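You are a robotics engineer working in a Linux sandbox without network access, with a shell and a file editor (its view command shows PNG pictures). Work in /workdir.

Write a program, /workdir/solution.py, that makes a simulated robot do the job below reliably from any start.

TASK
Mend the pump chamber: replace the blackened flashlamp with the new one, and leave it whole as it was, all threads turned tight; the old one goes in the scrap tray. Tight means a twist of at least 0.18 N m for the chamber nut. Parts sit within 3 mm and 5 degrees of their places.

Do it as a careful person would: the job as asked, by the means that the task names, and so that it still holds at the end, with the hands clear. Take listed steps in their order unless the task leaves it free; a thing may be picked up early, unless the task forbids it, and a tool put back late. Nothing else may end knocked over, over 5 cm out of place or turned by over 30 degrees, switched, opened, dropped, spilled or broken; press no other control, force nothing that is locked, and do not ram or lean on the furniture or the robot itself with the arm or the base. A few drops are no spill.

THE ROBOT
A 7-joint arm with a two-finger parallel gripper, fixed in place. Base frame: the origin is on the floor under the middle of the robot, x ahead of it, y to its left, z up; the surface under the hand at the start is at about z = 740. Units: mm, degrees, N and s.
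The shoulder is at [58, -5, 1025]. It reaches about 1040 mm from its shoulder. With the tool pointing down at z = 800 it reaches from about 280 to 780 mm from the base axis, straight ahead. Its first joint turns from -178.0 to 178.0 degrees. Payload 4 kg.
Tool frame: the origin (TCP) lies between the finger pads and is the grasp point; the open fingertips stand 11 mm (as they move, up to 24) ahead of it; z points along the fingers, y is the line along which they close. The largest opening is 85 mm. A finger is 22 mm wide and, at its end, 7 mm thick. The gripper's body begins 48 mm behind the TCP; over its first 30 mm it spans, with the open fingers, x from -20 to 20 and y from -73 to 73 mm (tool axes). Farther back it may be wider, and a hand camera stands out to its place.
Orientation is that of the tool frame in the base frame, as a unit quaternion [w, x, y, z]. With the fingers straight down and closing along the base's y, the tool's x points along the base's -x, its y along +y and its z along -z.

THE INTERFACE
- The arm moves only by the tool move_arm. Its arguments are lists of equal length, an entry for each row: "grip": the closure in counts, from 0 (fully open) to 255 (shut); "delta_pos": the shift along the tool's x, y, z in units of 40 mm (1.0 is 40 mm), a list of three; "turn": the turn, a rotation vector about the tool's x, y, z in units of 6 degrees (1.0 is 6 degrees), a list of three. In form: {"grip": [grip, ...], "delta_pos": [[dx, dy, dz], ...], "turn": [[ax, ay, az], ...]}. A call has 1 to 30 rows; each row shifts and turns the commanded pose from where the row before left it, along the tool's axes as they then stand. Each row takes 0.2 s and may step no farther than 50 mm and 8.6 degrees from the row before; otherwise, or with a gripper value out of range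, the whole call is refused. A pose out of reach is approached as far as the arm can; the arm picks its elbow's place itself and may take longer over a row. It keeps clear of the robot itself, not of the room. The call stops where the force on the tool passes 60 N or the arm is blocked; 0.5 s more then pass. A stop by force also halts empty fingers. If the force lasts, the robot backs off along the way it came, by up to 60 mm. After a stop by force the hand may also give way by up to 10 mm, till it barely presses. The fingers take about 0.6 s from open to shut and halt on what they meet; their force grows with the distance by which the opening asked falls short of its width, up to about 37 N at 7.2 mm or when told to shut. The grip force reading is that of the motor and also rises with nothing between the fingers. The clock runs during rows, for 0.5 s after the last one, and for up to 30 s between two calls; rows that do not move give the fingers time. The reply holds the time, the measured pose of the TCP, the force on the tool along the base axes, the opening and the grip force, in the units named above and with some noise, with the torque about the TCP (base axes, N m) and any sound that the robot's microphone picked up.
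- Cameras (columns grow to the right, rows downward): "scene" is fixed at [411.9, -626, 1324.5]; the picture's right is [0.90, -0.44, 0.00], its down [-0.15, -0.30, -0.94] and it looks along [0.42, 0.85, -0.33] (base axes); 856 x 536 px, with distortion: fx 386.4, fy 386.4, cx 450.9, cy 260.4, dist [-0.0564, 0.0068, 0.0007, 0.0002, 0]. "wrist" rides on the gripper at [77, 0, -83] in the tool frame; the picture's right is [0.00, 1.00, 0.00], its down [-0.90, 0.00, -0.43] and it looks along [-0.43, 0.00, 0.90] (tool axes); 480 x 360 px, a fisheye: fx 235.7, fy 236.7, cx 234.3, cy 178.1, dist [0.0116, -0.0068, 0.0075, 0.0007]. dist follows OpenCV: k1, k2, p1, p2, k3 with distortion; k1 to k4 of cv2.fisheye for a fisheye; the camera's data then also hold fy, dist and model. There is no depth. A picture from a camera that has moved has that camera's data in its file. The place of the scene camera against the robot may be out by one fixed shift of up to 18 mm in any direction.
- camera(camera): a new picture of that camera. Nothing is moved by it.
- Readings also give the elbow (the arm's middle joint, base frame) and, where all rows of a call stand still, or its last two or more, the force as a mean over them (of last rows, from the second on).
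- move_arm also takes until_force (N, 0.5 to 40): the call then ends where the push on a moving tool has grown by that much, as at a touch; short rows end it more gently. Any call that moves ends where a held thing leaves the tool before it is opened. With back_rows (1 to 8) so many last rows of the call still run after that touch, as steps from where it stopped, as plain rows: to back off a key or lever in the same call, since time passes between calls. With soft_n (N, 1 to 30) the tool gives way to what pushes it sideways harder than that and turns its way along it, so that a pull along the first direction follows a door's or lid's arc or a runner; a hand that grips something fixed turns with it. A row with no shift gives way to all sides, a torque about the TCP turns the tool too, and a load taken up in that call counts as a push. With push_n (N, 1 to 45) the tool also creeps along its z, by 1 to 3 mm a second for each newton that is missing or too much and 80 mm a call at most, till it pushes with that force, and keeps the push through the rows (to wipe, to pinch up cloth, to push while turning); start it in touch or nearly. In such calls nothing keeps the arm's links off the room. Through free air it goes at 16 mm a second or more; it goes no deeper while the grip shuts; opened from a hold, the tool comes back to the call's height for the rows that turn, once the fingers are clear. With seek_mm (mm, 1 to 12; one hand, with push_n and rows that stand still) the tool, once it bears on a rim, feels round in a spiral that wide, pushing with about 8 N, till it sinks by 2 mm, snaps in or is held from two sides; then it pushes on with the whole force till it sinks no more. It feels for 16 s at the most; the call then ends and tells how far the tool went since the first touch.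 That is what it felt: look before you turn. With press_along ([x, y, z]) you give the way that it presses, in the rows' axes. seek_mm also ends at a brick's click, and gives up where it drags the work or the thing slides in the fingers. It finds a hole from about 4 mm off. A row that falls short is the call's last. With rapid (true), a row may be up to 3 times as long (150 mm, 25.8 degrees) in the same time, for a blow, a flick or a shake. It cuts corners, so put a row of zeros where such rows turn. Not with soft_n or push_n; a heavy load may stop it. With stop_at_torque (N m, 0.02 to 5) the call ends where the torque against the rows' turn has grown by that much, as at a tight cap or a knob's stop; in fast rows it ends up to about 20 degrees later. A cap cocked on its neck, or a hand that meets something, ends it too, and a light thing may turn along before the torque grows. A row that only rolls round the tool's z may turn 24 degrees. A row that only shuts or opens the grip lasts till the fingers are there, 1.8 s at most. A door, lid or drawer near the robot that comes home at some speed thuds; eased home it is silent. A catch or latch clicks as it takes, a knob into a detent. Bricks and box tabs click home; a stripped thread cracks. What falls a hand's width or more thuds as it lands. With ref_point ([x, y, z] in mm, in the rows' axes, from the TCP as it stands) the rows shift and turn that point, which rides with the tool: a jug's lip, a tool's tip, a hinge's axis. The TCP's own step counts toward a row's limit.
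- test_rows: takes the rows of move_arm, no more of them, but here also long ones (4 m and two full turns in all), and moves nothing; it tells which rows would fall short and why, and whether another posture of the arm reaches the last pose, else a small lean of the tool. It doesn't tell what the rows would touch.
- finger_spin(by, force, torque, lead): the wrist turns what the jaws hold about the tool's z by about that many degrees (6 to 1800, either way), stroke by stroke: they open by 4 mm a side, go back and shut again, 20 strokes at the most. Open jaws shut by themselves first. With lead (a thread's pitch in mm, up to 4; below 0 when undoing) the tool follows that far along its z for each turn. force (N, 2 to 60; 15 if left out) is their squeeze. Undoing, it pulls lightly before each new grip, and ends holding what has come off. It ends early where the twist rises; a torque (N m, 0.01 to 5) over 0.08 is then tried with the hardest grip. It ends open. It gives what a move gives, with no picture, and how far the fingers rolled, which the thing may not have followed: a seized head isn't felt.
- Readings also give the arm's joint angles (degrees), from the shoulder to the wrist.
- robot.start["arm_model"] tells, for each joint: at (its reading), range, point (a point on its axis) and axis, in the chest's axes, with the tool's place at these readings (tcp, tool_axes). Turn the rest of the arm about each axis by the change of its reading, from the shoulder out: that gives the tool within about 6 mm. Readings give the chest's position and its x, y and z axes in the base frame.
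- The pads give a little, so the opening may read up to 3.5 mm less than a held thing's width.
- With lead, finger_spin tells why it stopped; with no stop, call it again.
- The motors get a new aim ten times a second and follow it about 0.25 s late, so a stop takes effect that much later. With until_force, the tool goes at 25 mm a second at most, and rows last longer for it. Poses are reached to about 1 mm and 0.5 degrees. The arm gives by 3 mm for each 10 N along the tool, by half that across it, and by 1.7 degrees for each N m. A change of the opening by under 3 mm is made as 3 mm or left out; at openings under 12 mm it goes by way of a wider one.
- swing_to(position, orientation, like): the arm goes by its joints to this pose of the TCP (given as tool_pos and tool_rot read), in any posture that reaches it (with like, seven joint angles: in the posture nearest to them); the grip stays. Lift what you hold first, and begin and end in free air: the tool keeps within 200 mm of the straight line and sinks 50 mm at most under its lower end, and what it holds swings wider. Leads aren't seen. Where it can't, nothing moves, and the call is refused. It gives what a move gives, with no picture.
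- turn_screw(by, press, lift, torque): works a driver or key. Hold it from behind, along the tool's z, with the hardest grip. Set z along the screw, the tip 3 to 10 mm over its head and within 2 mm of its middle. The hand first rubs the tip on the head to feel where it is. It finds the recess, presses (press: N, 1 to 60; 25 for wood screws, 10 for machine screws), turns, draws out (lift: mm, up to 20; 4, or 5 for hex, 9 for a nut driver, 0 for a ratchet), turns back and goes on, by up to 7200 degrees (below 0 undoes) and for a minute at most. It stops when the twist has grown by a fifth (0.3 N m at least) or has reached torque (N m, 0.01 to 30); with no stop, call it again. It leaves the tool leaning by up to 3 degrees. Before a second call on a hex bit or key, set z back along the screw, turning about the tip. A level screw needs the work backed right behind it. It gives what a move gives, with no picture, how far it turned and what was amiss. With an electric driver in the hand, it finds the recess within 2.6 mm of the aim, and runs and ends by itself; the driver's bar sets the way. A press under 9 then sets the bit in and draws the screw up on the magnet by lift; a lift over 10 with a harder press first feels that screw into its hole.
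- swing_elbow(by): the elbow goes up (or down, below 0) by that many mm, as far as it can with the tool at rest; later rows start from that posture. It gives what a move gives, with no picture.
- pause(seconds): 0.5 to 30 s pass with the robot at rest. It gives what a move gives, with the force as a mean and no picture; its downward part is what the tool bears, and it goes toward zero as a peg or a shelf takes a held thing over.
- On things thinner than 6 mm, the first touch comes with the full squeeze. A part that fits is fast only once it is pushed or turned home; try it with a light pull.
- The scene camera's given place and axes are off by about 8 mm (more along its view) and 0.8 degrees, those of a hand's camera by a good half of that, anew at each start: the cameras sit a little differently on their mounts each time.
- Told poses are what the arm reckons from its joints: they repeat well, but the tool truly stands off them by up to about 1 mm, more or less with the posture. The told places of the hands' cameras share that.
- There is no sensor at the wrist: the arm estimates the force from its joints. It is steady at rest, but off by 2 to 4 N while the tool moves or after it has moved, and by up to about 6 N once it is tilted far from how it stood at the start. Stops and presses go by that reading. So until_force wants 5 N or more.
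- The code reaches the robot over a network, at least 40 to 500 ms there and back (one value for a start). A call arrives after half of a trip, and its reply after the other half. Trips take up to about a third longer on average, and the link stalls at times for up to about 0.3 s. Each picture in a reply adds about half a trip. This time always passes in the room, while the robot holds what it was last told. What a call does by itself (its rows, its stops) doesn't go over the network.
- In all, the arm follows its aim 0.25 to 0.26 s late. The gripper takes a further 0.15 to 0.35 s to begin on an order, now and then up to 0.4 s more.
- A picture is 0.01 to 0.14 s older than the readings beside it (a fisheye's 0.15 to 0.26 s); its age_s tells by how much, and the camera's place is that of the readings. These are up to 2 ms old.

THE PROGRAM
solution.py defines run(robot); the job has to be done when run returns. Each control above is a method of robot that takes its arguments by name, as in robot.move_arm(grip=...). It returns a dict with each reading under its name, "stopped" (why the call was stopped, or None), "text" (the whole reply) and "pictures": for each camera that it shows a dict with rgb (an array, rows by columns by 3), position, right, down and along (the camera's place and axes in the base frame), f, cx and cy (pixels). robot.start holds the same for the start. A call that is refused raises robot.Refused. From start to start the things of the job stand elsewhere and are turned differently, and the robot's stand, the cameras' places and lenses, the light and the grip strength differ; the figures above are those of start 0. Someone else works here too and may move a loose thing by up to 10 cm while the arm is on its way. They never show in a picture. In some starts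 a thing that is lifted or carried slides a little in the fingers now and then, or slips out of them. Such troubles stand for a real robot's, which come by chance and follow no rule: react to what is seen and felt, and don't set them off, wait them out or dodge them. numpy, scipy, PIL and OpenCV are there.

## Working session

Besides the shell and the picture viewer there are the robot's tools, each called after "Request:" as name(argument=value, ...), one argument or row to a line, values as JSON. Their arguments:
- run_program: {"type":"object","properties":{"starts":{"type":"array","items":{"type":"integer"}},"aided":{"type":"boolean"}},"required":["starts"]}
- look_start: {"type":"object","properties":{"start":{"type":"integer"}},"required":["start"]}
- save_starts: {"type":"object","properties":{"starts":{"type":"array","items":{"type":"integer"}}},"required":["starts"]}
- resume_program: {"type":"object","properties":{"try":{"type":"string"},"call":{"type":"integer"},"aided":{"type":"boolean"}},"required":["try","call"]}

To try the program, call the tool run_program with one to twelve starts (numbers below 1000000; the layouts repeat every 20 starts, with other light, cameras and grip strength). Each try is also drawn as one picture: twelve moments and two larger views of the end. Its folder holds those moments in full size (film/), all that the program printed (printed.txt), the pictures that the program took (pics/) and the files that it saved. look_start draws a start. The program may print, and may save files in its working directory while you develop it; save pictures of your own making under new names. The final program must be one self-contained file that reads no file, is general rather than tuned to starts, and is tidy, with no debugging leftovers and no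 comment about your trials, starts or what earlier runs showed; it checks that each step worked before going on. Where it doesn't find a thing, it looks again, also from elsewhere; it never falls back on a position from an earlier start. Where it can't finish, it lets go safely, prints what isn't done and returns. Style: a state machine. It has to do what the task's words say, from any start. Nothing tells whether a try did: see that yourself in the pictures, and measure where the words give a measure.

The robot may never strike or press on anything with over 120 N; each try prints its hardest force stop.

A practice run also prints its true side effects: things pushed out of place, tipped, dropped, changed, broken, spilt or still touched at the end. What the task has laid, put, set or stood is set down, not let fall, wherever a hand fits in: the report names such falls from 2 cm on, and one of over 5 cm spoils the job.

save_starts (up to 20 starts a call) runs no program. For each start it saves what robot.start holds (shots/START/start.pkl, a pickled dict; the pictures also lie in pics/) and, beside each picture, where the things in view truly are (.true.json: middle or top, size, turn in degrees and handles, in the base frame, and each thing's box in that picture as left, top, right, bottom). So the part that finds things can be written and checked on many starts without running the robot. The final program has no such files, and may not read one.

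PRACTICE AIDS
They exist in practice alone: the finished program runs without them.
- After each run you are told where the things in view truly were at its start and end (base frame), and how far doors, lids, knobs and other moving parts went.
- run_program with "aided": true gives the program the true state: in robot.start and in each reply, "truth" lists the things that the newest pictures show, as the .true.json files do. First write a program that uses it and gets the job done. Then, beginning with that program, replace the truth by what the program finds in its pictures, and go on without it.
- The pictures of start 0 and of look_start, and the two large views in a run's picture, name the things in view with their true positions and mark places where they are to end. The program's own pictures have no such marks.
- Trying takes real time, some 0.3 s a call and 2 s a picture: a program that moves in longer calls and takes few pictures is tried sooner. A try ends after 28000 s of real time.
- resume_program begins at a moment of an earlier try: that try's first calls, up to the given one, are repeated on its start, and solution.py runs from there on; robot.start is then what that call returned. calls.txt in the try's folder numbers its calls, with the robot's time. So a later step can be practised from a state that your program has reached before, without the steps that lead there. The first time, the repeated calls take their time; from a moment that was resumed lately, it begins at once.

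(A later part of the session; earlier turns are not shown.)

```bash
cd /workdir && cat src/vis.py
```

```text
"""Replace the blackened flashlamp of a pump chamber.

The hand camera is calibrated on the chamber's cover. Each part is found by its colours, measured
by its edges, watched while it is carried, and lowered till it touches. Units: mm, degrees, N.
"""
import math
from collections import Counter
from contextlib import suppress
from dataclasses import dataclass
from enum import Enum
from functools import partial
from itertools import chain
from typing import Callable

import cv2
import numpy as np
from numpy.linalg import inv, norm
from scipy.ndimage import gaussian_filter1d
from scipy.optimize import least_squares
from scipy.spatial.transform import Rotation

# ---------------------------------------------------------------------------------- geometry

AHEAD, UP = np.array([1.0, 0.0, 0.0]), np.array([0.0, 0.0, 1.0])


def frame(position=(0, 0, 0), yaw=0.0, pitch=0.0, roll=0.0):
    """A pose as a 4 x 4 matrix."""
    pose = np.eye(4)
    pose[:3, :3] = Rotation.from_euler("ZYX", [yaw, pitch, roll], degrees=True).as_matrix()
    pose[:3, 3] = position
    return pose


def apply(pose, points):
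    return np.asarray(points, float) @ pose[:3, :3].T + pose[:3, 3]


def place_of(pose):
    return pose[:3, 3].copy()


def angles_of(pose):
    return Rotation.from_matrix(pose[:3, :3]).as_euler("ZYX", degrees=True)


def yaw_of(pose):
    return math.degrees(math.atan2(pose[1, 0], pose[0, 0]))


def distance(pose, other):
    return norm(place_of(pose) - place_of(other))


def at_height(position, height):
    return np.array([position[0], position[1], height])


def nearest(angle, to, period=360):
    """The angle, give or take whole periods, that is nearest to another."""
    return to + (angle - to + period / 2) % period - period / 2


def grid(half_length, half_width, step):
    """Points in the plane z = 0, with x along the columns and y along the rows."""
    x, y = (step * np.arange(-math.ceil(half / step), math.ceil(half / step) + 1) for half in (half_length, half_width))
    return np.stack([*np.meshgrid(x, y), np.zeros((len(y), len(x)))], axis=-1)


def fingertip(gap):
    """How far the fingertips stand ahead of the TCP."""
    return float(np.interp(gap, [26, 34, 50, 70, 85], [24, 23.3, 21, 16.5, 11]))


# ---------------------------------------------------------------------------------- pictures

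class View:
    """A picture of the hand camera, with the pose and the opening of the hand that took it."""

    def __init__(self, picture, tool, gap, mount, gain):
        self.rgb = (picture["rgb"] * gain).astype(np.float32)
        self.focal = np.array([picture["f"], picture["fy"]])
        self.centre = np.array([picture["cx"], picture["cy"]])
        self.dist = np.asarray(picture["dist"], float)
        self.told = np.eye(4)
        self.told[:3] = np.column_stack([picture[key] for key in ("right", "down", "along", "position")])
        self.tool, self.gap = tool, gap
        self.camera = self.told @ mount

    @property
    def eye(self):
        return self.camera[:3, 3]

    def project(self, points):
        local = (points - self.eye) @ self.camera[:3, :3]
        off_axis = np.maximum(np.hypot(local[..., 0], local[..., 1]), 1e-9)
        angle = np.arctan2(off_axis, local[..., 2])
        radius = angle * np.polyval([*self.dist[::-1], 1.0], angle ** 2)
        return local[..., :2] * (radius / off_axis)[..., None] * self.focal + self.centre

    def shows(self, points):
        """Which points are inside the picture and not behind the gripper."""
        pixels = self.project(points)
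        inside = ((pixels > 4) & (pixels < np.array(self.rgb.shape[1::-1]) - 5)).all(-1)
        inside &= norm((pixels - self.centre) / self.focal, axis=-1) < 1.05
        local, eye = apply(inv(self.tool), points), apply(inv(self.tool), self.eye)
        ray = (local - eye) / np.maximum(eye[0] - local[..., :1], 1e-6)
        front, back = eye + ray * (eye[0] - 12), eye + ray * (eye[0] - np.maximum(local[..., :1], -12))
        beside = np.maximum(abs(front[..., 1]), abs(back[..., 1])) > self.gap / 2 - 1.5
        finger = (front[..., 2] < fingertip(self.gap) + 4) & (abs(front[..., 1]) < self.gap / 2 + 16)
        hidden = beside & (finger | (front[..., 2] < -12)) | (front[..., 2] < -41)
        return inside & ~(hidden & (local[..., 0] < 12))

    def sample(self, pixels):
        columns, rows = np.moveaxis(pixels.astype(np.float32), -1, 0)
        return cv2.remap(self.rgb, columns, rows, cv2.INTER_LINEAR, borderMode=cv2.BORDER_REPLICATE)

    def colours(self, points):
        """Masks of the named colours at a grid of points. The bench counts as neutral grey."""
        red, green, blue = np.moveaxis(self.sample(self.project(points)), -1, 0)
        light = (red + green + blue) / 3
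        tint = (blue - red) / (light + 10)
        redness, yellowness = (red - green) / (red + 10), (green - blue) / (red + 10)
        brass = (yellowness > 0.17) & (yellowness > redness)
        masks = {
            "bench": (tint > -0.19) & (tint < 0.055) & (abs(redness) < 0.1) & (light > 70),
            "pale": (tint > 0.07) & (light > 60),
            "dark": light < 100,
            "red": (redness > 0.3) & (yellowness < 0.05),
            "orange": (redness > 0.25) & (yellowness > 0.02) & (redness > yellowness),
            "yellow": (yellowness > 0.3) & (redness < 0.2),
            "brass": brass,
            "brass or glare": brass | (light > 190),
            "washed out": ~brass & (light > 120),
        }
        seen = self.shows(points)
        return {name: mask & seen for name, mask in masks.items()}


# ---------------------------------------------------------------------------------- edges

# The mix of red, green and blue that is higher on the inner side of an edge.
REDDER, BLUER, DARKER, ANY = np.array([[1.0, -1, 0], [-1, 0, 1], [-1, 0, 0], [0, 0, 0]])


def edge(points, tangents, inward, contrast):
    """Edge samples as rows: place, direction, the way to the inner side, and contrast."""
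    return np.hstack(np.broadcast_arrays(points, tangents, inward, contrast))


def line(start, end, inward, contrast, step):
    start, span = np.array(start, float), np.subtract(end, start)
    tangent = span / norm(span)
    places = np.linspace(1.5, norm(span) - 1.5, int(norm(span) / step))
    return edge(start + places[:, None] * tangent, tangent, np.array(inward, float), contrast)


def ring(radius, height, contrast, count):
    angles = np.linspace(0, 2 * math.pi, count, endpoint=False)
    spokes = np.column_stack([np.cos(angles), np.sin(angles), 0 * angles])
    return edge(radius * spokes + height * UP, np.cross(UP, spokes), -spokes, contrast)


def rectangle(length, width, height, contrast):
    """The two ends, then the two long sides."""
    x, y = length / 2, width / 2
    ends = [line((s * x, -y, height), (s * x, y, height), (-s, 0, 0), contrast, 1.5) for s in (1, -1)]
    return ends + [line((-x, s * y, height), (x, s * y, height), (0, -s, 0), contrast, 3.0) for s in (1, -1)]


def spokes_to(eye, angles):
    """Directions square to the x axis, at these angles from that of the eye."""
    angles = angles + math.atan2(eye[2], eye[1])
    return np.stack([0 * angles, np.cos(angles), np.sin(angles)], axis=-1)


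def flanks(start, end, radius, contrast, step, eye):
    """The two sides of a cylinder round the x axis."""
    angle = math.acos(radius / max(norm(eye[1:]), radius + 1))
    return [line(start * AHEAD + radius * spoke, end * AHEAD + radius * spoke, -spoke, contrast, step)
            for spoke in spokes_to(eye, np.array([angle, -angle]))]


def facing(sides, eye, towards):
    """Those sides of a block whose walls face the eye, or those whose walls don't."""
    return [side for side in sides if ((eye - side[0, :3]) @ side[0, 6:9] < 0) == towards]


def cover_outline(eye):
    return rectangle(89.9, 21.9, 17.5, -REDDER) + facing(rectangle(187.6, 49.6, 17.5, REDDER), eye, False)


def nut_outline(rim, eye):
    """The rim's upper edge with what shows of its lower edge, and the hole."""
    upper, lower = ring(12.7, rim, ANY, 48), ring(12.7, rim - 9.7, ANY, 48)
    return [np.vstack([upper, lower[lower[:, 6:9] @ eye < -0.3 * norm(eye)]]), ring(3.1, 7, DARKER, 16)]


def standing_nut_outline(eye):
    """The same rim with its axis along x, whichever side the collar is on."""
    tipped = frame(pitch=math.copysign(90, eye[0]))
    rim = nut_outline(4.85, apply(inv(tipped), eye))[0]
    rim = apply(tipped, rim.reshape(-1, 4, 3)).reshape(rim.shape)
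    rim = rim[rim[:, 6:9] @ eye < 0] if abs(eye[0]) < 0.15 * norm(eye) else rim
    return [rim[rim[:, 0] > 0], rim[rim[:, 0] < 0], *flanks(-5, 5, 12.7, ANY, 1.2, eye)]


def reflector_outline(eye):
    """An upturned channel: at its near end the underside of the roof stands out."""
    contrast = BLUER - 0.4 * DARKER
    near = rectangle(80.6, 24, 11, contrast)[:2] + rectangle(80.6, 35.6, -15, contrast)[2:]
    return facing(rectangle(80.6, 35.4, 14.2, contrast), eye, False) + facing(near, eye, True)


def tray_outline(eye):
    return facing(rectangle(165, 90, 11, -BLUER), eye, False)


def lamp_outline(glass, eye):
    """The red cap is at +x."""
    def arc(x, radius, inward, contrast, behind=False):
        rim = spokes_to(eye, math.pi * behind + np.linspace(-0.9, 0.9, 9))
        return edge(x * AHEAD + radius * rim, np.cross(AHEAD, rim), inward * AHEAD, contrast)

    ends = [arc(60.5, 5.9, -1, REDDER, eye[0] > 61), arc(42.1, 6 if eye[0] > 42 else 4.8, 1, REDDER),
            arc(-60.5, 5.8, 1, BLUER)]
    return ends + flanks(42, 60.5, 5.8, REDDER, 2, eye) + flanks(-42, 42, 4.35, glass, 4, eye)


@dataclass
class Matches:
    """Edge points of a model and the steps found for them in a picture."""
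    view: View
    points: np.ndarray
    pixels: np.ndarray
    normals: np.ndarray
    shares: np.ndarray  # of the visible outline, in which each edge counts alike

    def misfit(self, pose):
        return ((self.view.project(apply(pose, self.points)) - self.pixels) * self.normals).sum(1)

    def confirmed(self, pose):
        return self.shares[abs(self.misfit(pose)) < 1.0].sum()


def match_edges(view, pose, outline, reach):
    """Search across each visible edge sample, so many pixels either way, for its step."""
    edges = outline(apply(inv(pose), view.eye))
    points, tangents, inward, contrast = np.hsplit(np.vstack(edges), 4)
    pixels = view.project(apply(pose, points))
    along = view.project(apply(pose, points + 0.1 * tangents)) - pixels
    along /= norm(along, axis=1, keepdims=True) + 1e-12
    normals = along[:, ::-1] * [1, -1]
    normals[((view.project(apply(pose, points + 0.1 * inward)) - pixels) * normals).sum(1) < 0] *= -1

    shifts = np.arange(-reach - 3, reach + 3.1, 0.5)
    across = pixels[:, None] + shifts[:, None] * normals[:, None]
    profile = sum(view.sample(across + k * along[:, None]) for k in (-1, 0, 1)) / 3
    slope = 2 * gaussian_filter1d(profile, 1.6, axis=1, order=1)
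    strength = np.where(contrast.any(1)[:, None], np.einsum("nsc,nc->ns", slope, contrast), norm(slope, axis=2) / 2)
    left, middle, right, shifts = strength[:, :-2], strength[:, 1:-1], strength[:, 2:], shifts[1:-1]
    peaks = (middle > left) & (middle >= right) & (abs(shifts) <= reach) & (middle > 2.5)
    best = np.argmax(peaks * np.sqrt(abs(middle)) * np.exp(-0.7 * (shifts / reach) ** 2), axis=1)
    left, middle, right, found = (values[np.arange(len(best)), best] for values in (left, middle, right, peaks))
    shift = shifts[best] + 0.25 * (right - left) / np.maximum(2 * middle - left - right, 1e-6)

    seen = view.shows(apply(pose, points))
    owner = np.repeat(np.arange(len(edges)), [len(samples) for samples in edges])
    shares = seen / np.maximum(np.bincount(owner, seen), 8)[owner]
    shares /= max(shares.sum(), 1.9)
    found &= seen
    return Matches(view, points[found], (pixels + shift[:, None] * normals)[found], normals[found], shares[found])


def fit_pose(views, outline, pose, doubt, reaches=(8, 4, 2.5, 2.5)):
    """Refine a pose, given the doubt in its own x, y, z, yaw, pitch and roll.

    Gives the pose and the share of the outline that the pictures confirm.
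    """
    doubt = np.array(doubt, float)
    free = np.flatnonzero(doubt)

    def moved(values):
        step = np.zeros(6)
        step[free] = values
        return pose @ frame(step[:3], *step[3:])

    def errors(values, matches):
        guess = moved(values)
        return np.concatenate([found.misfit(guess) for found in matches] + [values / doubt[free]])

    values, matches = np.zeros(len(free)), []
    for reach in reaches:
        matches = [match_edges(view, moved(values), outline, reach) for view in views]
        values = least_squares(errors, values, args=(matches,), loss="cauchy", f_scale=reach / 5, max_nfev=15).x
    return moved(values), np.mean([found.confirmed(moved(values)) for found in matches])


# ---------------------------------------------------------------------------------- parts

@dataclass
class Patch:
    """An area of a part's plan, and the share of it that has a colour (or, if negative, lacks it)."""
    colour: str
    share: float
    area: Callable

    def agreement(self, share):
        return np.minimum(share / self.share if self.share > 0 else (share - 1) / self.share, 1.0)


def box(length, width, x_middle=0.0):
    return lambda x, y: (abs(x - x_middle) <= length / 2) & (abs(y) <= width / 2)


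def border(length, width, breadth):
    return lambda x, y: box(length + 2 * breadth, width + 2 * breadth)(x, y) & ~box(length, width)(x, y)


def annulus(inner, outer):
    return lambda x, y: (np.hypot(x, y) >= inner) & (np.hypot(x, y) <= outer)


@dataclass(eq=False)
class Kind:
    """How a kind of part looks and is held. Its origin is its middle, its x its length."""
    size: tuple
    outline: Callable
    patches: tuple
    levels: tuple           # heights at which its plan shows these colours
    period: int             # the turn after which it looks the same; 0 if it is round
    thickness: float = 0.0  # between the fingers
    depth: float = 0.0      # of its middle under the TCP
    leeway: float = 3.0     # by which the fingers may stop short of that
    clutter: float = 0.55   # the sureness that other things may reach when they are taken for it

    def plan(self, view, points):
        """For each patch, where its colour is seen at all of the part's levels above these points."""
        layers = [view.colours(points + level * UP) for level in self.levels]
        return [np.all([layer[patch.colour] for layer in layers], axis=0) for patch in self.patches]

    def likeness(self, view, pose):
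        """How well the visible share of the part at this pose has the part's colours, from 0 to 1."""
        local = grid(self.size[0] / 2, self.size[1] / 2, 1.5)
        points = apply(pose, local)
        seen = np.all([view.shows(points + level * UP) for level in self.levels], axis=0)
        areas = [seen & patch.area(local[..., 0], local[..., 1]) for patch in self.patches]
        return min((patch.agreement(mask[area].mean()) for patch, mask, area
                    in zip(self.patches, self.plan(view, points), areas) if patch.share > 0 and area.any()), default=0)

    def closeness(self, view, pose):
        """How near the picture's edges come to those of the part at this pose, from 0 to 1."""
        found = match_edges(view, pose, self.outline, 3)
        return found.shares @ np.exp(-(found.misfit(pose) / 1.3) ** 2)

    def candidates(self, view, middle, radius, step=1.5):
        """Level poses round a point at which the picture has the part's colours, the best first."""
        points = grid(radius + self.size[0] / 2, radius + self.size[0] / 2, step) + middle
        masks = [mask.astype(np.float32) for mask in self.plan(view, points)]
        reach = math.hypot(*self.size[:2]) / 2 + 10
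        best, best_yaw = np.zeros(points.shape[:2]), np.zeros(points.shape[:2])
        for yaw in range(0, max(self.period, 1), 4):
            x, y, _ = np.moveaxis(apply(frame(yaw=-yaw), grid(reach, reach, step)), -1, 0)
            score = 1.0
            for patch, mask in zip(self.patches, masks):
                kernel = patch.area(x, y).astype(np.float32)
                score = score * patch.agreement(cv2.filter2D(mask, -1, kernel / kernel.sum()))
            best_yaw[score > best] = yaw
            best = np.maximum(best, score)
        best[norm(points - middle, axis=-1) > radius] = 0
        for _ in range(8):
            peak = np.unravel_index(np.argmax(best), best.shape)
            if best[peak] < 0.3:
                return
            yield frame(points[peak], best_yaw[peak]), best[peak]
            best[norm(points - points[peak], axis=-1) < 20] = 0

    def measure(self, view, pose):
        """The pose of the part near this one, at the same height and slant, and how sure that is, from 0 to 1."""
        pose, confirmed = fit_pose([view], self.outline, pose, (5, 5, 0, 5 * bool(self.period), 0, 0))
        return pose, min(confirmed, self.likeness(view, pose))

    def triangulate(self, views, pose):
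        """The same from several pictures, which also tell the height and the slant."""
        doubt = (8, 8, 8, 5 * bool(self.period), 8, 8 * (self.size[1] != self.size[2]))
        pose, confirmed = fit_pose(views, self.outline, pose, doubt)
        return pose, min(confirmed, np.mean([self.likeness(view, pose) for view in views]))


def lamp_kind(glass, contrast):
    patches = (Patch("red", 1, box(15, 8, 52)), Patch(glass, 1, box(80, 5)), Patch(glass, -1, border(130, 17, 5)))
    return Kind((122, 12, 12), partial(lamp_outline, contrast), patches, (0,), 360, 9.5, 19.5)


def nut_kind(rim):
    patches = (Patch("brass or glare", 1, annulus(5, 11.5)), Patch("washed out", -0.5, annulus(0, 2.3)),
               Patch("brass", -1, annulus(14.5, 19)))
    return Kind((26, 26, 14), partial(nut_outline, rim), patches, (rim,), 0, 26, 19, clutter=0.62)


NEW_LAMP, OLD_LAMP = lamp_kind("pale", BLUER), lamp_kind("dark", DARKER)
NUT, UPTURNED_NUT = nut_kind(7), nut_kind(3)
STANDING_NUT = Kind((10, 26, 26), standing_nut_outline,
                    (Patch("brass or glare", 1, box(8, 19)), Patch("brass", 0.5, box(8, 19)),
                     Patch("brass", -1, border(16, 28, 5))), (7, -7), 180, 26, 19, clutter=0.65)
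NUT_ATTITUDES = NUT, UPTURNED_NUT, STANDING_NUT
REFLECTOR = Kind((81, 36, 30), reflector_outline, (Patch("pale", 1, box(78, 33)), Patch("pale", -1, border(84, 39, 5))),
                 (15, 0), 180, 36, 17, 17)
COVER = Kind((188, 50, 35), cover_outline, (Patch("yellow", 0.45, box(88, 20)), Patch("orange", 1, border(94, 26, 10))),
             (17.5,), 180, 50, 20, 10)
TRAY = Kind((165, 90, 22), tray_outline, (Patch("yellow", 0.9, box(160, 85)), Patch("yellow", -1, border(170, 95, 6))),
            (11, 0), 180)
```

```bash
cd /workdir && sed -n 290,520p src/ctl.py
```

```text
        """The pose, at any height and slant, at which the pictures best show a part near a pose."""
        def possible(pose):
            bottom = apply(inv(self.chamber), place_of(pose)) - (kind.size[2] / 2 - 4) * UP
            return not (abs(bottom) < np.multiply(BASE, (0.5, 0.5, 1))).all() and not self.is_twin(part, pose)

        def promise(pose):
            return sum(kind.likeness(view, pose) * kind.closeness(view, pose) for view in views)

        guesses = [part.seat]
        for height in self.bench + kind.size[2] / 2 + np.arange(0, 72, 8):
            place = at_height(place_of(near), height)
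            guesses.append(frame(place, yaw_of(near)))
            guesses += [guess for guess, _ in kind.candidates(views[-1], place, 100, step=2)]
        fits = [kind.triangulate(views, guess) for guess in sorted(filter(possible, guesses), key=promise)[-6:]]
        return max((fit for fit in fits if possible(fit[0])), key=lambda fit: fit[1], default=(None, 0))

    def find_nearby(self, part, near):
        """Search for a part near a pose, in any attitude. Tells whether it was found."""
        views = self.look_about(place_of(near))
        pose, sureness, kind = max(((*self.fit_nearby(part, kind, views, near), kind) for kind in part.attitudes),
                                   key=lambda fit: fit[1] - fit[2].clutter)
        if sureness < kind.clutter:
            return False
        part.kind, off_seat = kind, place_of(pose) - place_of(part.seat)
        if norm(off_seat[:2]) < 2.5 and off_seat[2] < 2.5:
            part.pose, part.seated = part.seat if kind.period else frame(off_seat) @ part.seat, True
        else:
            lying = frame(at_height(place_of(pose), self.bench + kind.size[2] / 2), yaw_of(pose))
            self.note_found(part, lying if distance(pose, lying) < 2 else pose, views[-1])
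        return True

    def find_again(self, part):
        """Search near where a part was, then on the whole bench."""
        sightings = (self.spot(part, kind, *field) for field in self.look_round(place_of(part.pose))
                     for kind in part.attitudes)
        if not any(self.find_nearby(part, pose) for pose in chain([part.pose], sightings) if pose is not None):
            raise Stuck(f"the {part.name} can't be found again")

    def sees(self, part, view, least=FAIRLY_SURE):
        """Whether a picture shows the part about where it was. Its pose is brought up to date."""
        pose, sureness = part.kind.measure(view, part.pose)
        if sureness < least or distance(pose, part.pose) > (3 if part.seated else 6):
            return False
        if sureness > SURE and not (part.seated and part.kind.period):
            part.pose = pose
        return True

    def parking_spot(self, part, later=()):
        """A free place on the bench, if possible away from its front edge, that leaves room for later parts."""
        step = 2
        local = grid(240, 160, step)
        x, y, points = local[..., 0], local[..., 1], apply(self.chamber, local)
        views = [self.look_at(place_of(self.chamber) - (back, 0, 0), self.crosswise, 250) for back in (85, 0)]
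        free = cv2.medianBlur(np.any([view.colours(points)["bench"] for view in views], axis=0).astype(np.uint8), 3)
        in_reach = abs(norm(points[..., :2], axis=-1) - WORKSPACE[0]) < 220
        for other in sorted([part, *later], key=lambda each: -each.kind.size[0]):
            length, width, height = other.kind.size
            roomy, tight = (cv2.erode(free, np.ones(((width + spare) // step, (length + spare) // step), np.uint8)) > 0
                            for spare in (56, 42))
            fits = tight & in_reach & box(420 - length, 260 - width)(x, y)
            if not fits.any():
                continue
            cost = norm(points - place_of(other.seat), axis=-1) - 0.3 * points[..., 0] + 200 * ~roomy
            spot = local[fits][np.argmin(cost[fits])]
            if other is part:
                place = apply(self.chamber, spot + height / 2 * UP)
                return frame(place, yaw_of(part.seat) if part.kind.period else self.outwards(place))
            free[box(length, width)(x - spot[0], y - spot[1])] = 0
        raise Setback(f"the bench has no room for the {part.name}")

    # Picking up

    def grasp_for(self, part):
        """The tool's position and angles: along the part, with the camera off the back of the bench."""
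        heading = nearest(yaw_of(part.pose), -10, 180)
        if apply(frame(place_of(part.pose), heading), (77, 0, 0))[0] > self.chamber[0, 3] + 185:
            heading -= math.copysign(180, heading)
        tool = part.pose @ frame(part.kind.depth * UP, heading - yaw_of(part.pose), roll=180)
        return place_of(tool), tool_angles(tool, heading)

    def approach(self, part):
        """Bring the open fingers round a part, making sure on the way that it is still there."""
        arm, self.at_hand = self.arm, part
        for least in SURE if self.on_bench(part) else FAIRLY_SURE, FAIRLY_SURE:
            self.travel(place_of(part.pose), self.grasp_for(part)[1][0])
            arm.set_gap(part.kind.thickness + SLACK)
            if self.sees(part, arm.look(), least):
                break
            self.find_again(part)
        else:
            raise Setback(f"the {part.name} can't be made out from close by")
        position, angles = self.grasp_for(part)
        arm.go(position + (arm.position - position)[2] * part.pose[:3, 2], angles)
        if arm.move(position, step=3, until_force=8) and norm(arm.position - position) > part.kind.leeway:
            part.pose = part.pose @ frame(yaw=0 if part.kind.period else 60)
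            raise Setback(f"the fingers met something on the way down to the {part.name}")
        if not self.sees(part, arm.look()):
            raise Setback(f"the {part.name} is no longer between the fingers")

    def hold_on(self, part):
        """The pose of a part in the fingers that have shut on it. They centre it and square it up."""
        if not self.arm.has(part.kind):
            raise Setback(f"the fingers did not shut on the {part.name}")
        x, _, z = place_of(inv(self.arm.tool) @ part.pose)
        backwards = part.kind.period and part.pose[:3, 0] @ self.arm.tool[:3, 0] < 0
        return frame((x, 0, z), 180 * bool(backwards), roll=180)

    def pick_up(self, part):
        self.approach(part)
        self.arm.set_gap(0)
        if not part.seated:
            self.sees(part, self.arm.look())
        hold = self.hold_on(part)
        if self.arm.move(self.arm.position + 12 * UP, step=2, until_force=15):
            raise Setback(f"the {part.name} did not come up")
        self.held, self.hold, part.seated = part, hold, False

    def check_hold(self):
        """Make sure that the part is still in the fingers, and see whether it has slid down."""
        arm, kind = self.arm, self.held.kind
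        if arm.has_lost(kind):
            raise Setback(f"the {self.held.name} slipped out of the fingers")
        view, slides = arm.look(), np.arange(-3, 12.5, 0.5)
        scores = np.array([kind.closeness(view, arm.tool @ frame(slide * UP) @ self.hold) for slide in slides])
        if scores.max() > scores[slides <= 1].max() + 0.1:
            self.hold = frame(slides[scores.argmax()] * UP) @ self.hold

    # Putting down

    def tool_for(self, pose):
        """The tool's position and angles that bring the held part to a pose."""
        tool = pose @ inv(self.hold)
        return place_of(tool), tool_angles(tool, 0)

    def lower(self, goal):
        """Carry the held part over a pose and lower it. Tells whether it came to rest at that height."""
        def is_down():
            self.check_hold()
            return (arm.tool @ self.hold - goal)[2, 3] < (2.4 if seating else 9)

        arm, seating = self.arm, goal is self.held.seat
        self.rise()
        self.check_hold()
        position, angles = self.tool_for(goal)
        self.travel(position, angles[0])
        headroom = (self.held.kind.size[2] + 2) * UP
        for nudge in NUDGES if seating else NUDGES[:1]:
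            self.check_hold()
            position, angles = self.tool_for(goal @ frame((*nudge, 0)))
            bottom = position - 14 * UP
            touched = arm.move(position + headroom, angles, step=3, until_force=8) or arm.touch(bottom)
            if seating and not is_down():
                arm.rub(goal[:3, 1])
                touched = arm.touch(bottom)
            if touched and is_down():
                return True
            arm.go(at_height(arm.position, max(arm.position[2] + 3, position[2] + headroom[2])), step=5)
        return False

    def let_go(self):
        """Open the fingers and withdraw them upwards."""
        part, self.held = self.held, None
        part.pose = self.arm.tool @ self.hold
        self.arm.set_gap(part.kind.thickness + SLACK)
        self.arm.go(self.arm.position + 25 * UP, step=6)
        self.travel(self.arm.position, self.arm.heading)

    def put_back(self):
        """Set the held part down where it was taken from, or else on a free place."""
        if not (self.lower(self.held.pose) or self.lower(self.parking_spot(self.held))):
            raise Setback(f"the {self.held.name} can't be set down")
        self.let_go()

    def transfer(self, part, goal):
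        """Move a part to a pose, and see that it is there."""
        if not self.held:
            self.pick_up(part)
        if not self.lower(goal):
            raise Setback(f"the {part.name} would not go down into its place")
        self.let_go()
        part.pose, part.seated = goal, goal is part.seat
        if not self.sees(part, self.arm.look()):
            raise Setback(f"the {part.name} doesn't lie where it was put")
        self.at_hand = None

    def park(self, part, later=()):
        if not self.on_bench(part):
            self.transfer(part, self.parking_spot(part, later))

    def get_clear(self):
        """After a setback: see what the fingers still have, and go up."""
        arm, part = self.arm, self.held
        arm.rest(6)
        if part and arm.has_lost(part.kind):
            part.pose, self.held = arm.tool @ self.hold, None
        elif not part and arm.grip == arm.SHUT and arm.gap > 3:
            arm.set_gap(arm.gap + SLACK)
        arm.move(at_height(arm.position, max(arm.position[2], self.clear_height)), step=10)


# ---------------------------------------------------------------------------------- the job

# Heights over the bench.
COVER_TOP, COVER_SEAT, REFLECTOR_SEAT, LAMP_SEAT, NUT_LOOSE, NUT_HOME, TRAY_FLOOR = 61, 43.5, 39, 40, 74, 68, 4
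STUD = 81           # from the chamber's middle
PITCH = 1.0
TIGHT = 0.18        # N m
TWIST_ERROR = 0.1   # N m, of the arm's reading
GOES = 8            # at any one state


class State(Enum):
    FIND_CHAMBER = "find the chamber"
    CALIBRATE = "measure the chamber"
    TAKE_STOCK = "find the new lamp and the scrap tray"
    REMOVE_NUT = "take off the nuts"
    REMOVE_COVER = "take off the cover"
    REMOVE_REFLECTOR = "take out the reflector"
    READ_POLARITY = "find the red contact"
    SCRAP_OLD_LAMP = "lay the old lamp in the scrap tray"
    FIT_NEW_LAMP = "fit the new lamp"
    FIT_REFLECTOR = "put back the reflector"
    FIT_COVER = "put back the cover"
    SET_NUT = "set the nuts on their studs"
    RUN_DOWN_NUT = "screw the nuts down"
    TIGHTEN_NUTS = "turn the nuts tight"
    INSPECT = "look the work over"
    RECOVER = "see where things are"
    DONE = "done"
```

```bash
cd /workdir && sed -n 520,565p src/ctl.py; cat src/dev.py src/drop.py; cat dev/inside.py; cat dev/ed.py
```

```text
class Job(Handler):
    """The states. Each has a method of its name that returns the next state, and may be run again after a setback."""

    def __init__(self, robot):
        super().__init__(robot)
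        self.step = State.FIND_CHAMBER  # the state to go on with after a recovery
        self.cover = self.reflector = self.old_lamp = self.new_lamp = self.tray = None
        self.nuts, self.nuts_on, self.nuts_off, self.nuts_tight = [], [], [], []

    # Means

    def add_part(self, name, kind, place):
        seat = self.chamber @ frame(place)
        self.parts.append(Part(name, kind, seat, seat, seated=True))
        return self.parts[-1]

    def spot_cover(self, view, radius):
        """The cover on the chamber, as the camera sees it before it is calibrated."""
        guesses = COVER.candidates(view, at_height(view.eye, self.bench + COVER_SEAT), radius, step=3)
        doubt = (15, 15, 15, 5, 0.5, 0.5)
        fits = [fit_pose([view], cover_outline, guess, doubt, (16, 8, 4, 2.5)) for guess, _ in guesses]
        pose, confirmed = max(fits, key=lambda fit: fit[1], default=(None, 0))
        return pose if confirmed > 0.6 else None

    def feel_height(self, place, expected):
        """The height of what is at a place, by two touches with the shut fingers."""
        self.travel(at_height(place, expected + fingertip(0) + 25), self.lengthwise)
        self.arm.set_gap(0)
        heights = []
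        for lift in 4, 25:
            if not self.arm.touch(at_height(place, expected + fingertip(0) - 20)):
                raise Setback("the chamber was seen but can't be felt")
            heights.append(self.arm.tool[2, 3] - fingertip(0))
            self.arm.go(self.arm.position + lift * UP, step=10)
        return min(heights)

    def refit(self, part):
        """Put a part back in its seat, and feel that it is right down."""
        self.transfer(part, part.seat)
        top = part.seat[2, 3] + part.kind.size[2] / 2
        if self.feel_height(place_of(part.seat), top) > top + 1.5:
            self.at_hand = part
            raise Setback(f"the {part.name} stands too high")

    def feel_nut(self, nut):


# ================= development hooks (not part of the final program)
import pickle as _pk, time as _time, traceback as _tb, builtins as _b, sys as _sys
_LOG = open('log.txt', 'w'); _N = [0]; _J = [None]
def _log(*a):
    _b.print(f"{_J[0].arm.reply['t']:7.1f}" if _J[0] else '', *[np.round(x, 2).tolist() if isinstance(x, (np.ndarray, float)) else x for x in a], file=_LOG, flush=True)
def print(*a):
    _log('PRINT', *a)
    if not str(a[0]).startswith(('Another', 'DROP')): _b.print(str(a[0])[:90] if 'Traceback' not in str(a[0]) else a[0][-600:])
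_KEY = {'nut': 'nut', 'cover': 'chamber cover', 'reflector': 'refl', 'old lamp': 'black', 'new lamp': 'new', 'scrap tray': 'tray'}
def _true(view, part, pose):
    T = [t for t in getattr(view, 'truth', []) if _KEY[part.name] in t['name'] and 'centre' in t]
    if not T: return ''
    t = min(T, key=lambda t: norm(t['centre'] - place_of(pose)))
    return f"true-est {np.round(t['centre'] - place_of(pose), 1).tolist()} yaw {t['yaw']} tilt {t['tilt']}"
def _look(self):
    r = self.robot.camera(camera='wrist'); v = self.view(r); T = r.get('truth') or []; v.truth = T['things'] if isinstance(T, dict) else T
    _N[0] += 1; v.n = _N[0]; self.lastview = v; j = _J[0]
    d = dict(r['pictures']['wrist']); d['png'] = cv2.imencode('.png', d.pop('rgb'))[1]
    d.update(tool=self.tool, gap=self.gap, mount=self.mount, gain=self.gain, truth=v.truth, chamber=j.chamber, hold=j.hold, held=j.held and j.held.name)
    _pk.dump(d, open(f'{v.n:03d}.pkl', 'wb')); return v
Arm.look = _look
def _wrap(cls, name, after):
    f = getattr(cls, name)
    def g(self, *a, **k):
        r = f(self, *a, **k); after(self, r, *a, **k); return r
    setattr(cls, name, g)
_wrap(Handler, '__init__', lambda s, r, *a: _J.__setitem__(0, s))
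_sees = Handler.sees
def _sees2(s, part, view, *a):
    p, q = part.kind.measure(view, part.pose); d = place_of(p) - place_of(part.pose); r = _sees(s, part, view, *a)
    _log('sees', _sys._getframe(1).f_code.co_name, part.name, 'seated' if part.seated else 'loose', f'#{view.n}', bool(r), 'q', float(q), 'shift', d[:2], _true(view, part, part.pose)); return r
Handler.sees = _sees2
_wrap(Handler, 'check_hold', lambda s, r, *a: _log('hold', s.held.name, f'#{s.arm.lastview.n}', s.hold[[0, 2], 3], 'pitch', float(np.degrees(s.hold[2, 0])), 'z', float((s.arm.tool @ s.hold)[2, 3] - s.bench), r, _true(s.arm.lastview, s.held, s.arm.tool @ s.hold)))
_wrap(Handler, 'note_found', lambda s, r, p, *a: _log('found', p.name, f'#{s.arm.lastview.n}', apply(inv(s.chamber), place_of(p.pose)), yaw_of(p.pose), _true(s.arm.lastview, p, p.pose)))
_wrap(Handler, 'parking_spot', lambda s, r, p, *a: _log('park', p.name, apply(inv(s.chamber), place_of(r))))
_wrap(Handler, 'lower', lambda s, r, g, *a: _log('lower', s.held.name, r, 'dz', float((s.arm.tool @ s.hold - g)[2, 3])))
_wrap(Arm, 'spin', lambda s, r, **k: _log('spin', k['by'], r, place_of(s.tool), s.gap, s.reply['grasp_force']))
_wrap(Arm, 'touch', lambda s, r, p, **k: _log('touch', r, place_of(s.tool) - p, s.reply['ft_force']))
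_wrap(Arm, 'read', lambda s, r, reply: [_log('SOUND', k, reply[k]) for k in reply if 'sound' in k or 'hear' in k] + [_log('STOP', r) for _ in [0] if r and 'as much as' not in r and 'amount asked' not in r])
_wrap(Job, 'tighten', lambda s, r, n: _log('tighten', r))
_wrap(Job, 'wring', lambda s, r, n, **k: _log('wring', k, r[:30]))
_wrap(Handler, 'fit_nearby', lambda s, r, p, k, v, n: _log('nearby', p.name, k.levels, f'#{v[-1].n}', *([] if r[0] is None else [apply(inv(s.chamber), place_of(r[0])), angles_of(r[0]), 'q', float(r[1]), _true(v[-1], p, r[0])])))
_wrap(Job, 'feel_height', lambda s, r, *a: _log('felt', float(r), float(r - s.bench)))
for _s in State:
    if _s is not State.DONE: _wrap(Job, _s.name.lower(), lambda s, r: _log('STATE ->', r.name))
_wrap(Job, 'calibrate', lambda s, r: _log('cal', place_of(s.arm.mount), place_of(s.chamber), yaw_of(s.chamber), s.arm.gain))
_run = run
def run(robot):
    try: _run(robot)
    except Exception: print(_tb.format_exc())
    T = robot.camera(camera='scene').get('truth') or []
    for t in T:
        if 'centre' in t and any(k in t['name'] for k in _KEY.values()): _log('END', t['name'], apply(inv(_J[0].chamber), t['centre']), t['yaw'], t['tilt'])


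# ---- practice only: let parts fall on purpose to exercise the recovery
_RNG = np.random.default_rng(int(_time.time() * 1e6) % 2**32); _DROPS = [0]
_lower = Handler.lower
def _lower2(s, goal):
    a, part = s.arm, s.held
    if _RNG.random() < P_DROP.get(part.name, 0.3) and _DROPS[0] < 3:
        _DROPS[0] += 1; mode = _RNG.choice(['lift', 'mid'], p=[0.4, 0.6]); pos, ang = s.tool_for(goal)
        if mode == 'lift': h = _RNG.uniform(40, 60); a.go(at_height(a.position, min(a.position[2] + h, s.clear_height)), step=10)
        else: h = _RNG.uniform(0, 1); s.rise(); s.travel(a.position + h * at_height(pos - a.position, 0), a.heading + h * (ang[0] - a.heading))
        a.set_gap(part.kind.thickness + 4); a.go(a.position + 15 * UP); a.set_gap(0); a.rest(5)
        T = a.robot.camera(camera='scene').get('truth') + a.robot.camera(camera='wrist').get('truth')
        T = [t for t in T if _KEY[part.name] in t['name'] and 'centre' in t]
        t = min(T, key=lambda t: norm((t['centre'] - a.position)[:2])) if T else None
        print('DROP', part.name, mode, round(h, 1), t and (np.round(apply(inv(s.chamber), t['centre'])).astype(int).tolist(), t['yaw'], t['tilt']))
        raise Setback('drop')
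    return _lower(s, goal)
Handler.lower = _lower2
P_DROP = {'nut': 0.35, 'cover': 0.1, 'reflector': 0.2, 'old lamp': 0.2, 'new lamp': 0.25}
# contact sheet of what is inside the chamber: new lamp after release, reflector after release
import glob,json,sys,cv2,numpy as np
from rd import sheet
ims=[]
for d in sorted(glob.glob(f'/workdir/runs/{sys.argv[1]}_*')):
    P=[]
    for f in sorted(glob.glob(d+'/pics/*_wrist.json')):
        j=json.load(open(f)); dn,al=np.array(j['down']),np.array(j['along']); x=-.903*dn-.43*al; z=-.43*dn+.903*al
        P.append((f[:-4]+'png',np.array(j['position'])-77*x+83*z))
    c=(P[4][1]+P[8][1])/2
    low=[np.hypot(*(p-c)[:2])<14 and p[2]<812 for _,p in P]
    up=[i for i in range(1,len(P)) if low[i-1] and not low[i] and P[i][1][2]<856]
    for i in up[-3:-1]:
        im=cv2.imread(P[i][0])[40:340,160:310].copy(); cv2.putText(im,d[-3:],(3,14),0,.5,(255,0,0)); ims.append(im)
sheet(ims,8)
def edit(path, *pairs):
    s=open(path).read()
    for a,b in pairs:
        assert s.count(a)==1,(s.count(a),a)
        s=s.replace(a,b)
    open(path,'w').write(s)
def block(path,start,end,new):
    s=open(path).read(); assert s.count(start)==1,(s.count(start),start)
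    i=s.index(start); j=s.index(end,i+len(start)); open(path,'w').write(s[:i]+new+s[j:])
V='/workdir/src/vis.py'; C='/workdir/src/ctl.py'; D='/workdir/src/dev.py'
```

```bash
cd /workdir/runs && for s in 3037 3052 3053 3048; do echo == $s; grep -n -A14 'DROP' 045_start$s/log.txt | tail -16 | cut -c1-190; grep END 045_start$s/log.txt | cut -c1-120; done; cat ../dev/rd.py
```

```text
== 3037
106:  898.7 PRINT DROP cover mid 0.3 ([1, -61, 17], -90.0, 0)
107-  898.7 PRINT Another go to put back the cover: drop
108-  912.1 nearby cover (17.5,) #77 [0.22, -61.36, 17.15] [89.69, -0.01, -0.59] q 1.0 true-est [0.0, -0.9, 0.2] yaw -90.0 tilt 0
109-  912.1 found cover #77 [0.22, -61.36, 17.5] -90.31 true-est [0.0, -0.9, -0.1] yaw -90.0 tilt 0
110-  912.1 STATE -> FIT_COVER
111-  919.8 sees approach cover loose #78 True q 0.95 shift [0.03, 0.32] true-est [-0.0, -1.2, -0.1] yaw -90.0 tilt 0
112-  925.7 PRINT Another go to put back the cover: the fingers met something on the way down to the cover
113-  939.1 nearby cover (17.5,) #81 [-0.1, -61.22, 17.32] [-90.27, -0.01, 0.59] q 1.0 true-est [-0.1, -1.2, 0.1] yaw -90.0 tilt 0
114-  939.1 found cover #81 [-0.1, -61.22, 17.5] -90.27 true-est [-0.1, -1.2, -0.1] yaw -90.0 tilt 0
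115-  939.1 STATE -> FIT_COVER
116-  946.8 sees approach cover loose #82 True q 0.95 shift [-0.12, 0.01] true-est [-0.0, -1.2, -0.1] yaw -90.0 tilt 0
117-  952.5 PRINT Another go to put back the cover: the fingers met something on the way down to the cover
118-  965.8 nearby cover (17.5,) #85 [-0.01, -61.25, 17.22] [89.74, -0.03, -0.78] q 1.0 true-est [-0.1, -1.1, 0.2] yaw -90.0 tilt 0
119-  965.8 found cover #85 [-0.01, -61.25, 17.5] -90.26 true-est [-0.1, -1.1, -0.1] yaw -90.0 tilt 0
120-  965.8 STATE -> FIT_COVER
 1105.6 END new flashlamp [0.17, -0.35, 40.4] -90.0 1
 1105.6 END ceramic reflector [0.17, -0.35, 39.4] -90.0 0
 1105.6 END chamber cover [1.12, -61.35, 17.4] -90.0 0
 1105.6 END chamber nut [-160.82, 4.8, 7.4] 105.0 0
 1105.6 END chamber nut [100.25, 88.56, 7.4] 162.0 0
 1105.6 END blackened flashlamp [-138.74, 102.78, 10.4] -83.0 24
 1105.6 END scrap tray [-137.74, 99.78, 11.4] -83.0 0
== 3052
71:  784.3 PRINT DROP old lamp mid 0.7 ([-187, 41, 6], -63.0, 165)
72-  784.3 PRINT Another go to lay the old lamp in the scrap tray: drop
73-  796.9 nearby old lamp (0,) #56 [-187.09, 41.07, 5.79] [-63.43, 0.15, 0.0] q 0.93 true-est [0.1, 0.1, 0.6] yaw -63.0 tilt 165
74-  796.9 found old lamp #56 [-187.09, 41.07, 6.0] -63.43 true-est [0.1, 0.1, 0.4] yaw -63.0 tilt 165
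75-  796.9 STATE -> SCRAP_OLD_LAMP
76-  802.0 found scrap tray #57 [-270.1, 97.77, 11.0] -67.71 true-est [0.4, 0.1, 0.4] yaw -68.0 tilt 0
77-  807.6 sees approach old lamp loose #58 True q 0.95 shift [0.18, -0.24] true-est [-0.1, 0.4, 0.4] yaw -63.0 tilt 165
78-  815.2 PRINT Another go to lay the old lamp in the scrap tray: the fingers met something on the way down to the old lamp
79-  828.6 nearby old lamp (0,) #61 [-187.03, 40.8, 5.34] [-63.14, 0.14, 0.0] q 0.93 true-est [0.3, 0.2, 1.1] yaw -63.0 tilt 169
80-  828.6 found old lamp #61 [-187.03, 40.8, 6.0] -63.14 true-est [0.3, 0.2, 0.4] yaw -63.0 tilt 169
81-  828.6 STATE -> SCRAP_OLD_LAMP
82-  833.6 found scrap tray #62 [-269.97, 97.95, 11.0] -67.67 true-est [0.2, 0.2, 0.4] yaw -68.0 tilt 0
83-  839.3 sees approach old lamp loose #63 True q 0.93 shift [0.51, 0.05] true-est [-0.2, 0.1, 0.4] yaw -63.0 tilt 169
84-  846.9 PRINT Another go to lay the old lamp in the scrap tray: the fingers met something on the way down to the old lamp
85-  860.3 nearby old lamp (0,) #66 [-187.3, 41.05, 5.61] [-63.01, 0.19, 0.0] q 0.94 true-est [0.1, -0.1, 0.8] yaw -63.0 tilt 168
 1024.3 END new flashlamp [14.78, 121.19, 6.4] 175.0 0
 1024.3 END ceramic reflector [-65.22, 96.17, 15.4] -90.0 0
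 1024.3 END chamber cover [-0.19, -89.82, 17.4] -90.0 0
 1024.3 END chamber nut [-162.21, 34.16, 7.4] -143.0 0
 1024.3 END chamber nut [79.78, 89.2, 7.4] 22.0 0
 1024.3 END blackened flashlamp [-187.21, 41.15, 6.4] -63.0 169
 1024.3 END scrap tray [-270.22, 98.14, 11.4] -68.0 0
== 3053
--
92:  799.9 PRINT DROP new lamp mid 0.4 None
93-  799.9 PRINT Another go to fit the new lamp: drop
94-  812.2 nearby new lamp (0,) #75 [32.06, 89.73, 5.63] [-92.4, -0.37, 0.0] q 0.95 
95-  812.2 found new lamp #75 [32.06, 89.73, 6.0] -92.4 
96-  812.2 STATE -> FIT_NEW_LAMP
97-  821.4 sees approach new lamp loose #76 True q 0.95 shift [0.09, -0.26] 
98-  830.1 sees approach new lamp loose #77 True q 0.96 shift [-0.09, -0.17] 
99-  832.0 sees pick_up new lamp loose #78 True q 0.88 shift [0.04, 0.09] 
100-  837.0 hold new lamp #79 [0.19, 19.2] pitch 0.0 z 93.8 None 
101-  839.3 hold new lamp #80 [0.19, 19.2] pitch 0.0 z 93.4 None 
102-  848.1 touch True [0.19, 0.52, 14.2] [-0.2, -0.3, 1.5]
103-  848.1 hold new lamp #81 [0.19, 19.2] pitch 0.0 z 40.2 None 
104-  848.1 hold new lamp #82 [0.19, 19.2] pitch 0.0 z 40.2 None 
105-  848.1 lower new lamp True dz 0.2
106-  855.0 sees transfer new lamp seated #83 True q 0.68 shift [0.04, 0.46] 
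 1547.3 END chamber cover [-0.22, -0.11, 43.1] -90.0 0
 1547.3 END chamber nut [-170.22, 39.88, 13.1] -79.0 90
 1547.3 END chamber nut [80.78, -0.11, 68.1] -73.0 0
 1547.3 END blackened flashlamp [-264.22, 67.87, 10.1] -98.0 59
 1547.3 END scrap tray [-265.22, 61.87, 11.1] -98.0 0
== 3048
--
97:  851.4 PRINT DROP old lamp mid 0.4 ([-127, 38, 15], -88.0, 14)
98-  851.4 PRINT Another go to lay the old lamp in the scrap tray: drop
99-  863.6 nearby old lamp (0,) #78 [-127.0, 38.94, 15.9] [-87.6, -9.25, 0.0] q 0.9 true-est [-0.7, 0.4, -1.1] yaw -88.0 tilt 14
100-  863.6 found old lamp #78 [-127.0, 38.94, 15.9] -87.6 true-est [-0.7, 0.4, -1.1] yaw -88.0 tilt 14
101-  863.6 STATE -> SCRAP_OLD_LAMP
102-  868.8 found scrap tray #79 [-274.15, 84.37, 11.0] -82.59 true-est [-1.2, 0.3, -0.2] yaw -83.0 tilt 0
103-  874.9 sees approach old lamp loose #80 True q 0.95 shift [-0.13, -0.31] true-est [-0.6, 0.7, -1.2] yaw -88.0 tilt 14
104-  882.5 sees approach old lamp loose #81 True q 0.93 shift [0.02, 0.11] true-est [-0.6, 0.6, -1.1] yaw -88.0 tilt 14
105-  884.2 sees pick_up old lamp loose #82 True q 0.91 shift [-0.02, -0.1] true-est [-0.6, 0.7, -1.2] yaw -87.0 tilt 14
106-  888.9 hold old lamp #83 [0.1, 18.0] pitch 0.0 z 93.25 None true-est [-0.4, 0.1, -1.5] yaw -87.0 tilt 14
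107-  891.8 hold old lamp #84 [0.1, 18.0] pitch 0.0 z 93.2 None true-est [-0.6, 0.3, -1.4] yaw -82.0 tilt 11
108-  902.6 touch True [0.78, 0.49, 14.8] [1.6, -1.0, 0.6]
109-  902.6 hold old lamp #85 [0.1, 18.0] pitch 0.0 z 10.8 None true-est [-1.0, 0.8, -1.0] yaw -83.0 tilt 11
110-  902.6 lower old lamp True dz 0.8
111-  909.6 sees transfer old lamp loose #86 True q 0.86 shift [0.08, 0.9] true-est [-1.3, 0.4, -0.2] yaw -83.0 tilt 11
 1480.8 END chamber cover [-0.38, -0.66, 42.8] -90.0 0
 1480.8 END chamber nut [-200.52, 187.19, 6.8] -41.0 180
 1480.8 END chamber nut [80.62, -0.6, 67.8] -1.0 0
 1480.8 END blackened flashlamp [-275.44, 83.13, 9.8] -83.0 11
 1480.8 END scrap tray [-274.44, 83.13, 10.8] -83.0 0
import pickle,glob,sys,cv2,numpy as np,re
sys.path.insert(0,'/workdir/src')
from vis import *
np.set_printoptions(precision=2,suppress=True,linewidth=200)
def pic(run,n,mount=None,gain=None):
    p=pickle.load(open(f'/workdir/runs/{run}/{n:03d}.pkl','rb')); p['rgb']=cv2.imdecode(p['png'],1)
    v=View(p,p['tool'],p['gap'],p['mount'] if mount is None else mount,p['gain'] if gain is None else gain); v.truth=p['truth']; v.p=p; v.n=n; return v
def truth(v,key): return [t for t in v.truth if key in t['name'] and 'centre' in t]
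def bgr(v): return np.ascontiguousarray(np.clip(v.rgb,0,255).astype(np.uint8)[...,::-1])
def draw(v,pose,outline,size=(400,400),text=''):
    S=np.vstack(outline(apply(inv(pose),v.eye))); P=apply(pose,S[:,:3]); px=v.project(P); ok=v.shows(P)
    lo,hi=px.min(0)-14,px.max(0)+14; k=min(size[0]/(hi-lo)[0],size[1]/(hi-lo)[1]); c=(lo+hi)/2
    A=np.array([[k,0,size[0]/2-k*c[0]],[0,k,size[1]/2-k*c[1]]]); im=cv2.warpAffine(bgr(v),A,size,flags=cv2.INTER_CUBIC)
    for p,o in zip(px@A[:,:2].T+A[:,2],ok): cv2.circle(im,tuple(np.round(p).astype(int).tolist()),1,(0,200,0) if o else (255,0,255),-1)
    cv2.putText(im,text,(3,12),0,.4,(255,0,0)); return im
def sheet(ims,cols,out='/workdir/v/a.png'):
    ims=list(ims)
    while len(ims)%cols: ims.append(ims[0]*0)
    cv2.imwrite(out,np.vstack([np.hstack(ims[i:i+cols]) for i in range(0,len(ims),cols)]))
if __name__=='__main__':
    run=sys.argv[1]; ims=[]
    for n in sys.argv[2:]:
        im=bgr(pic(run,int(n))); cv2.putText(im,n,(3,14),0,.5,(0,255,0)); ims.append(im)
    sheet(ims,min(3,len(ims)))
```

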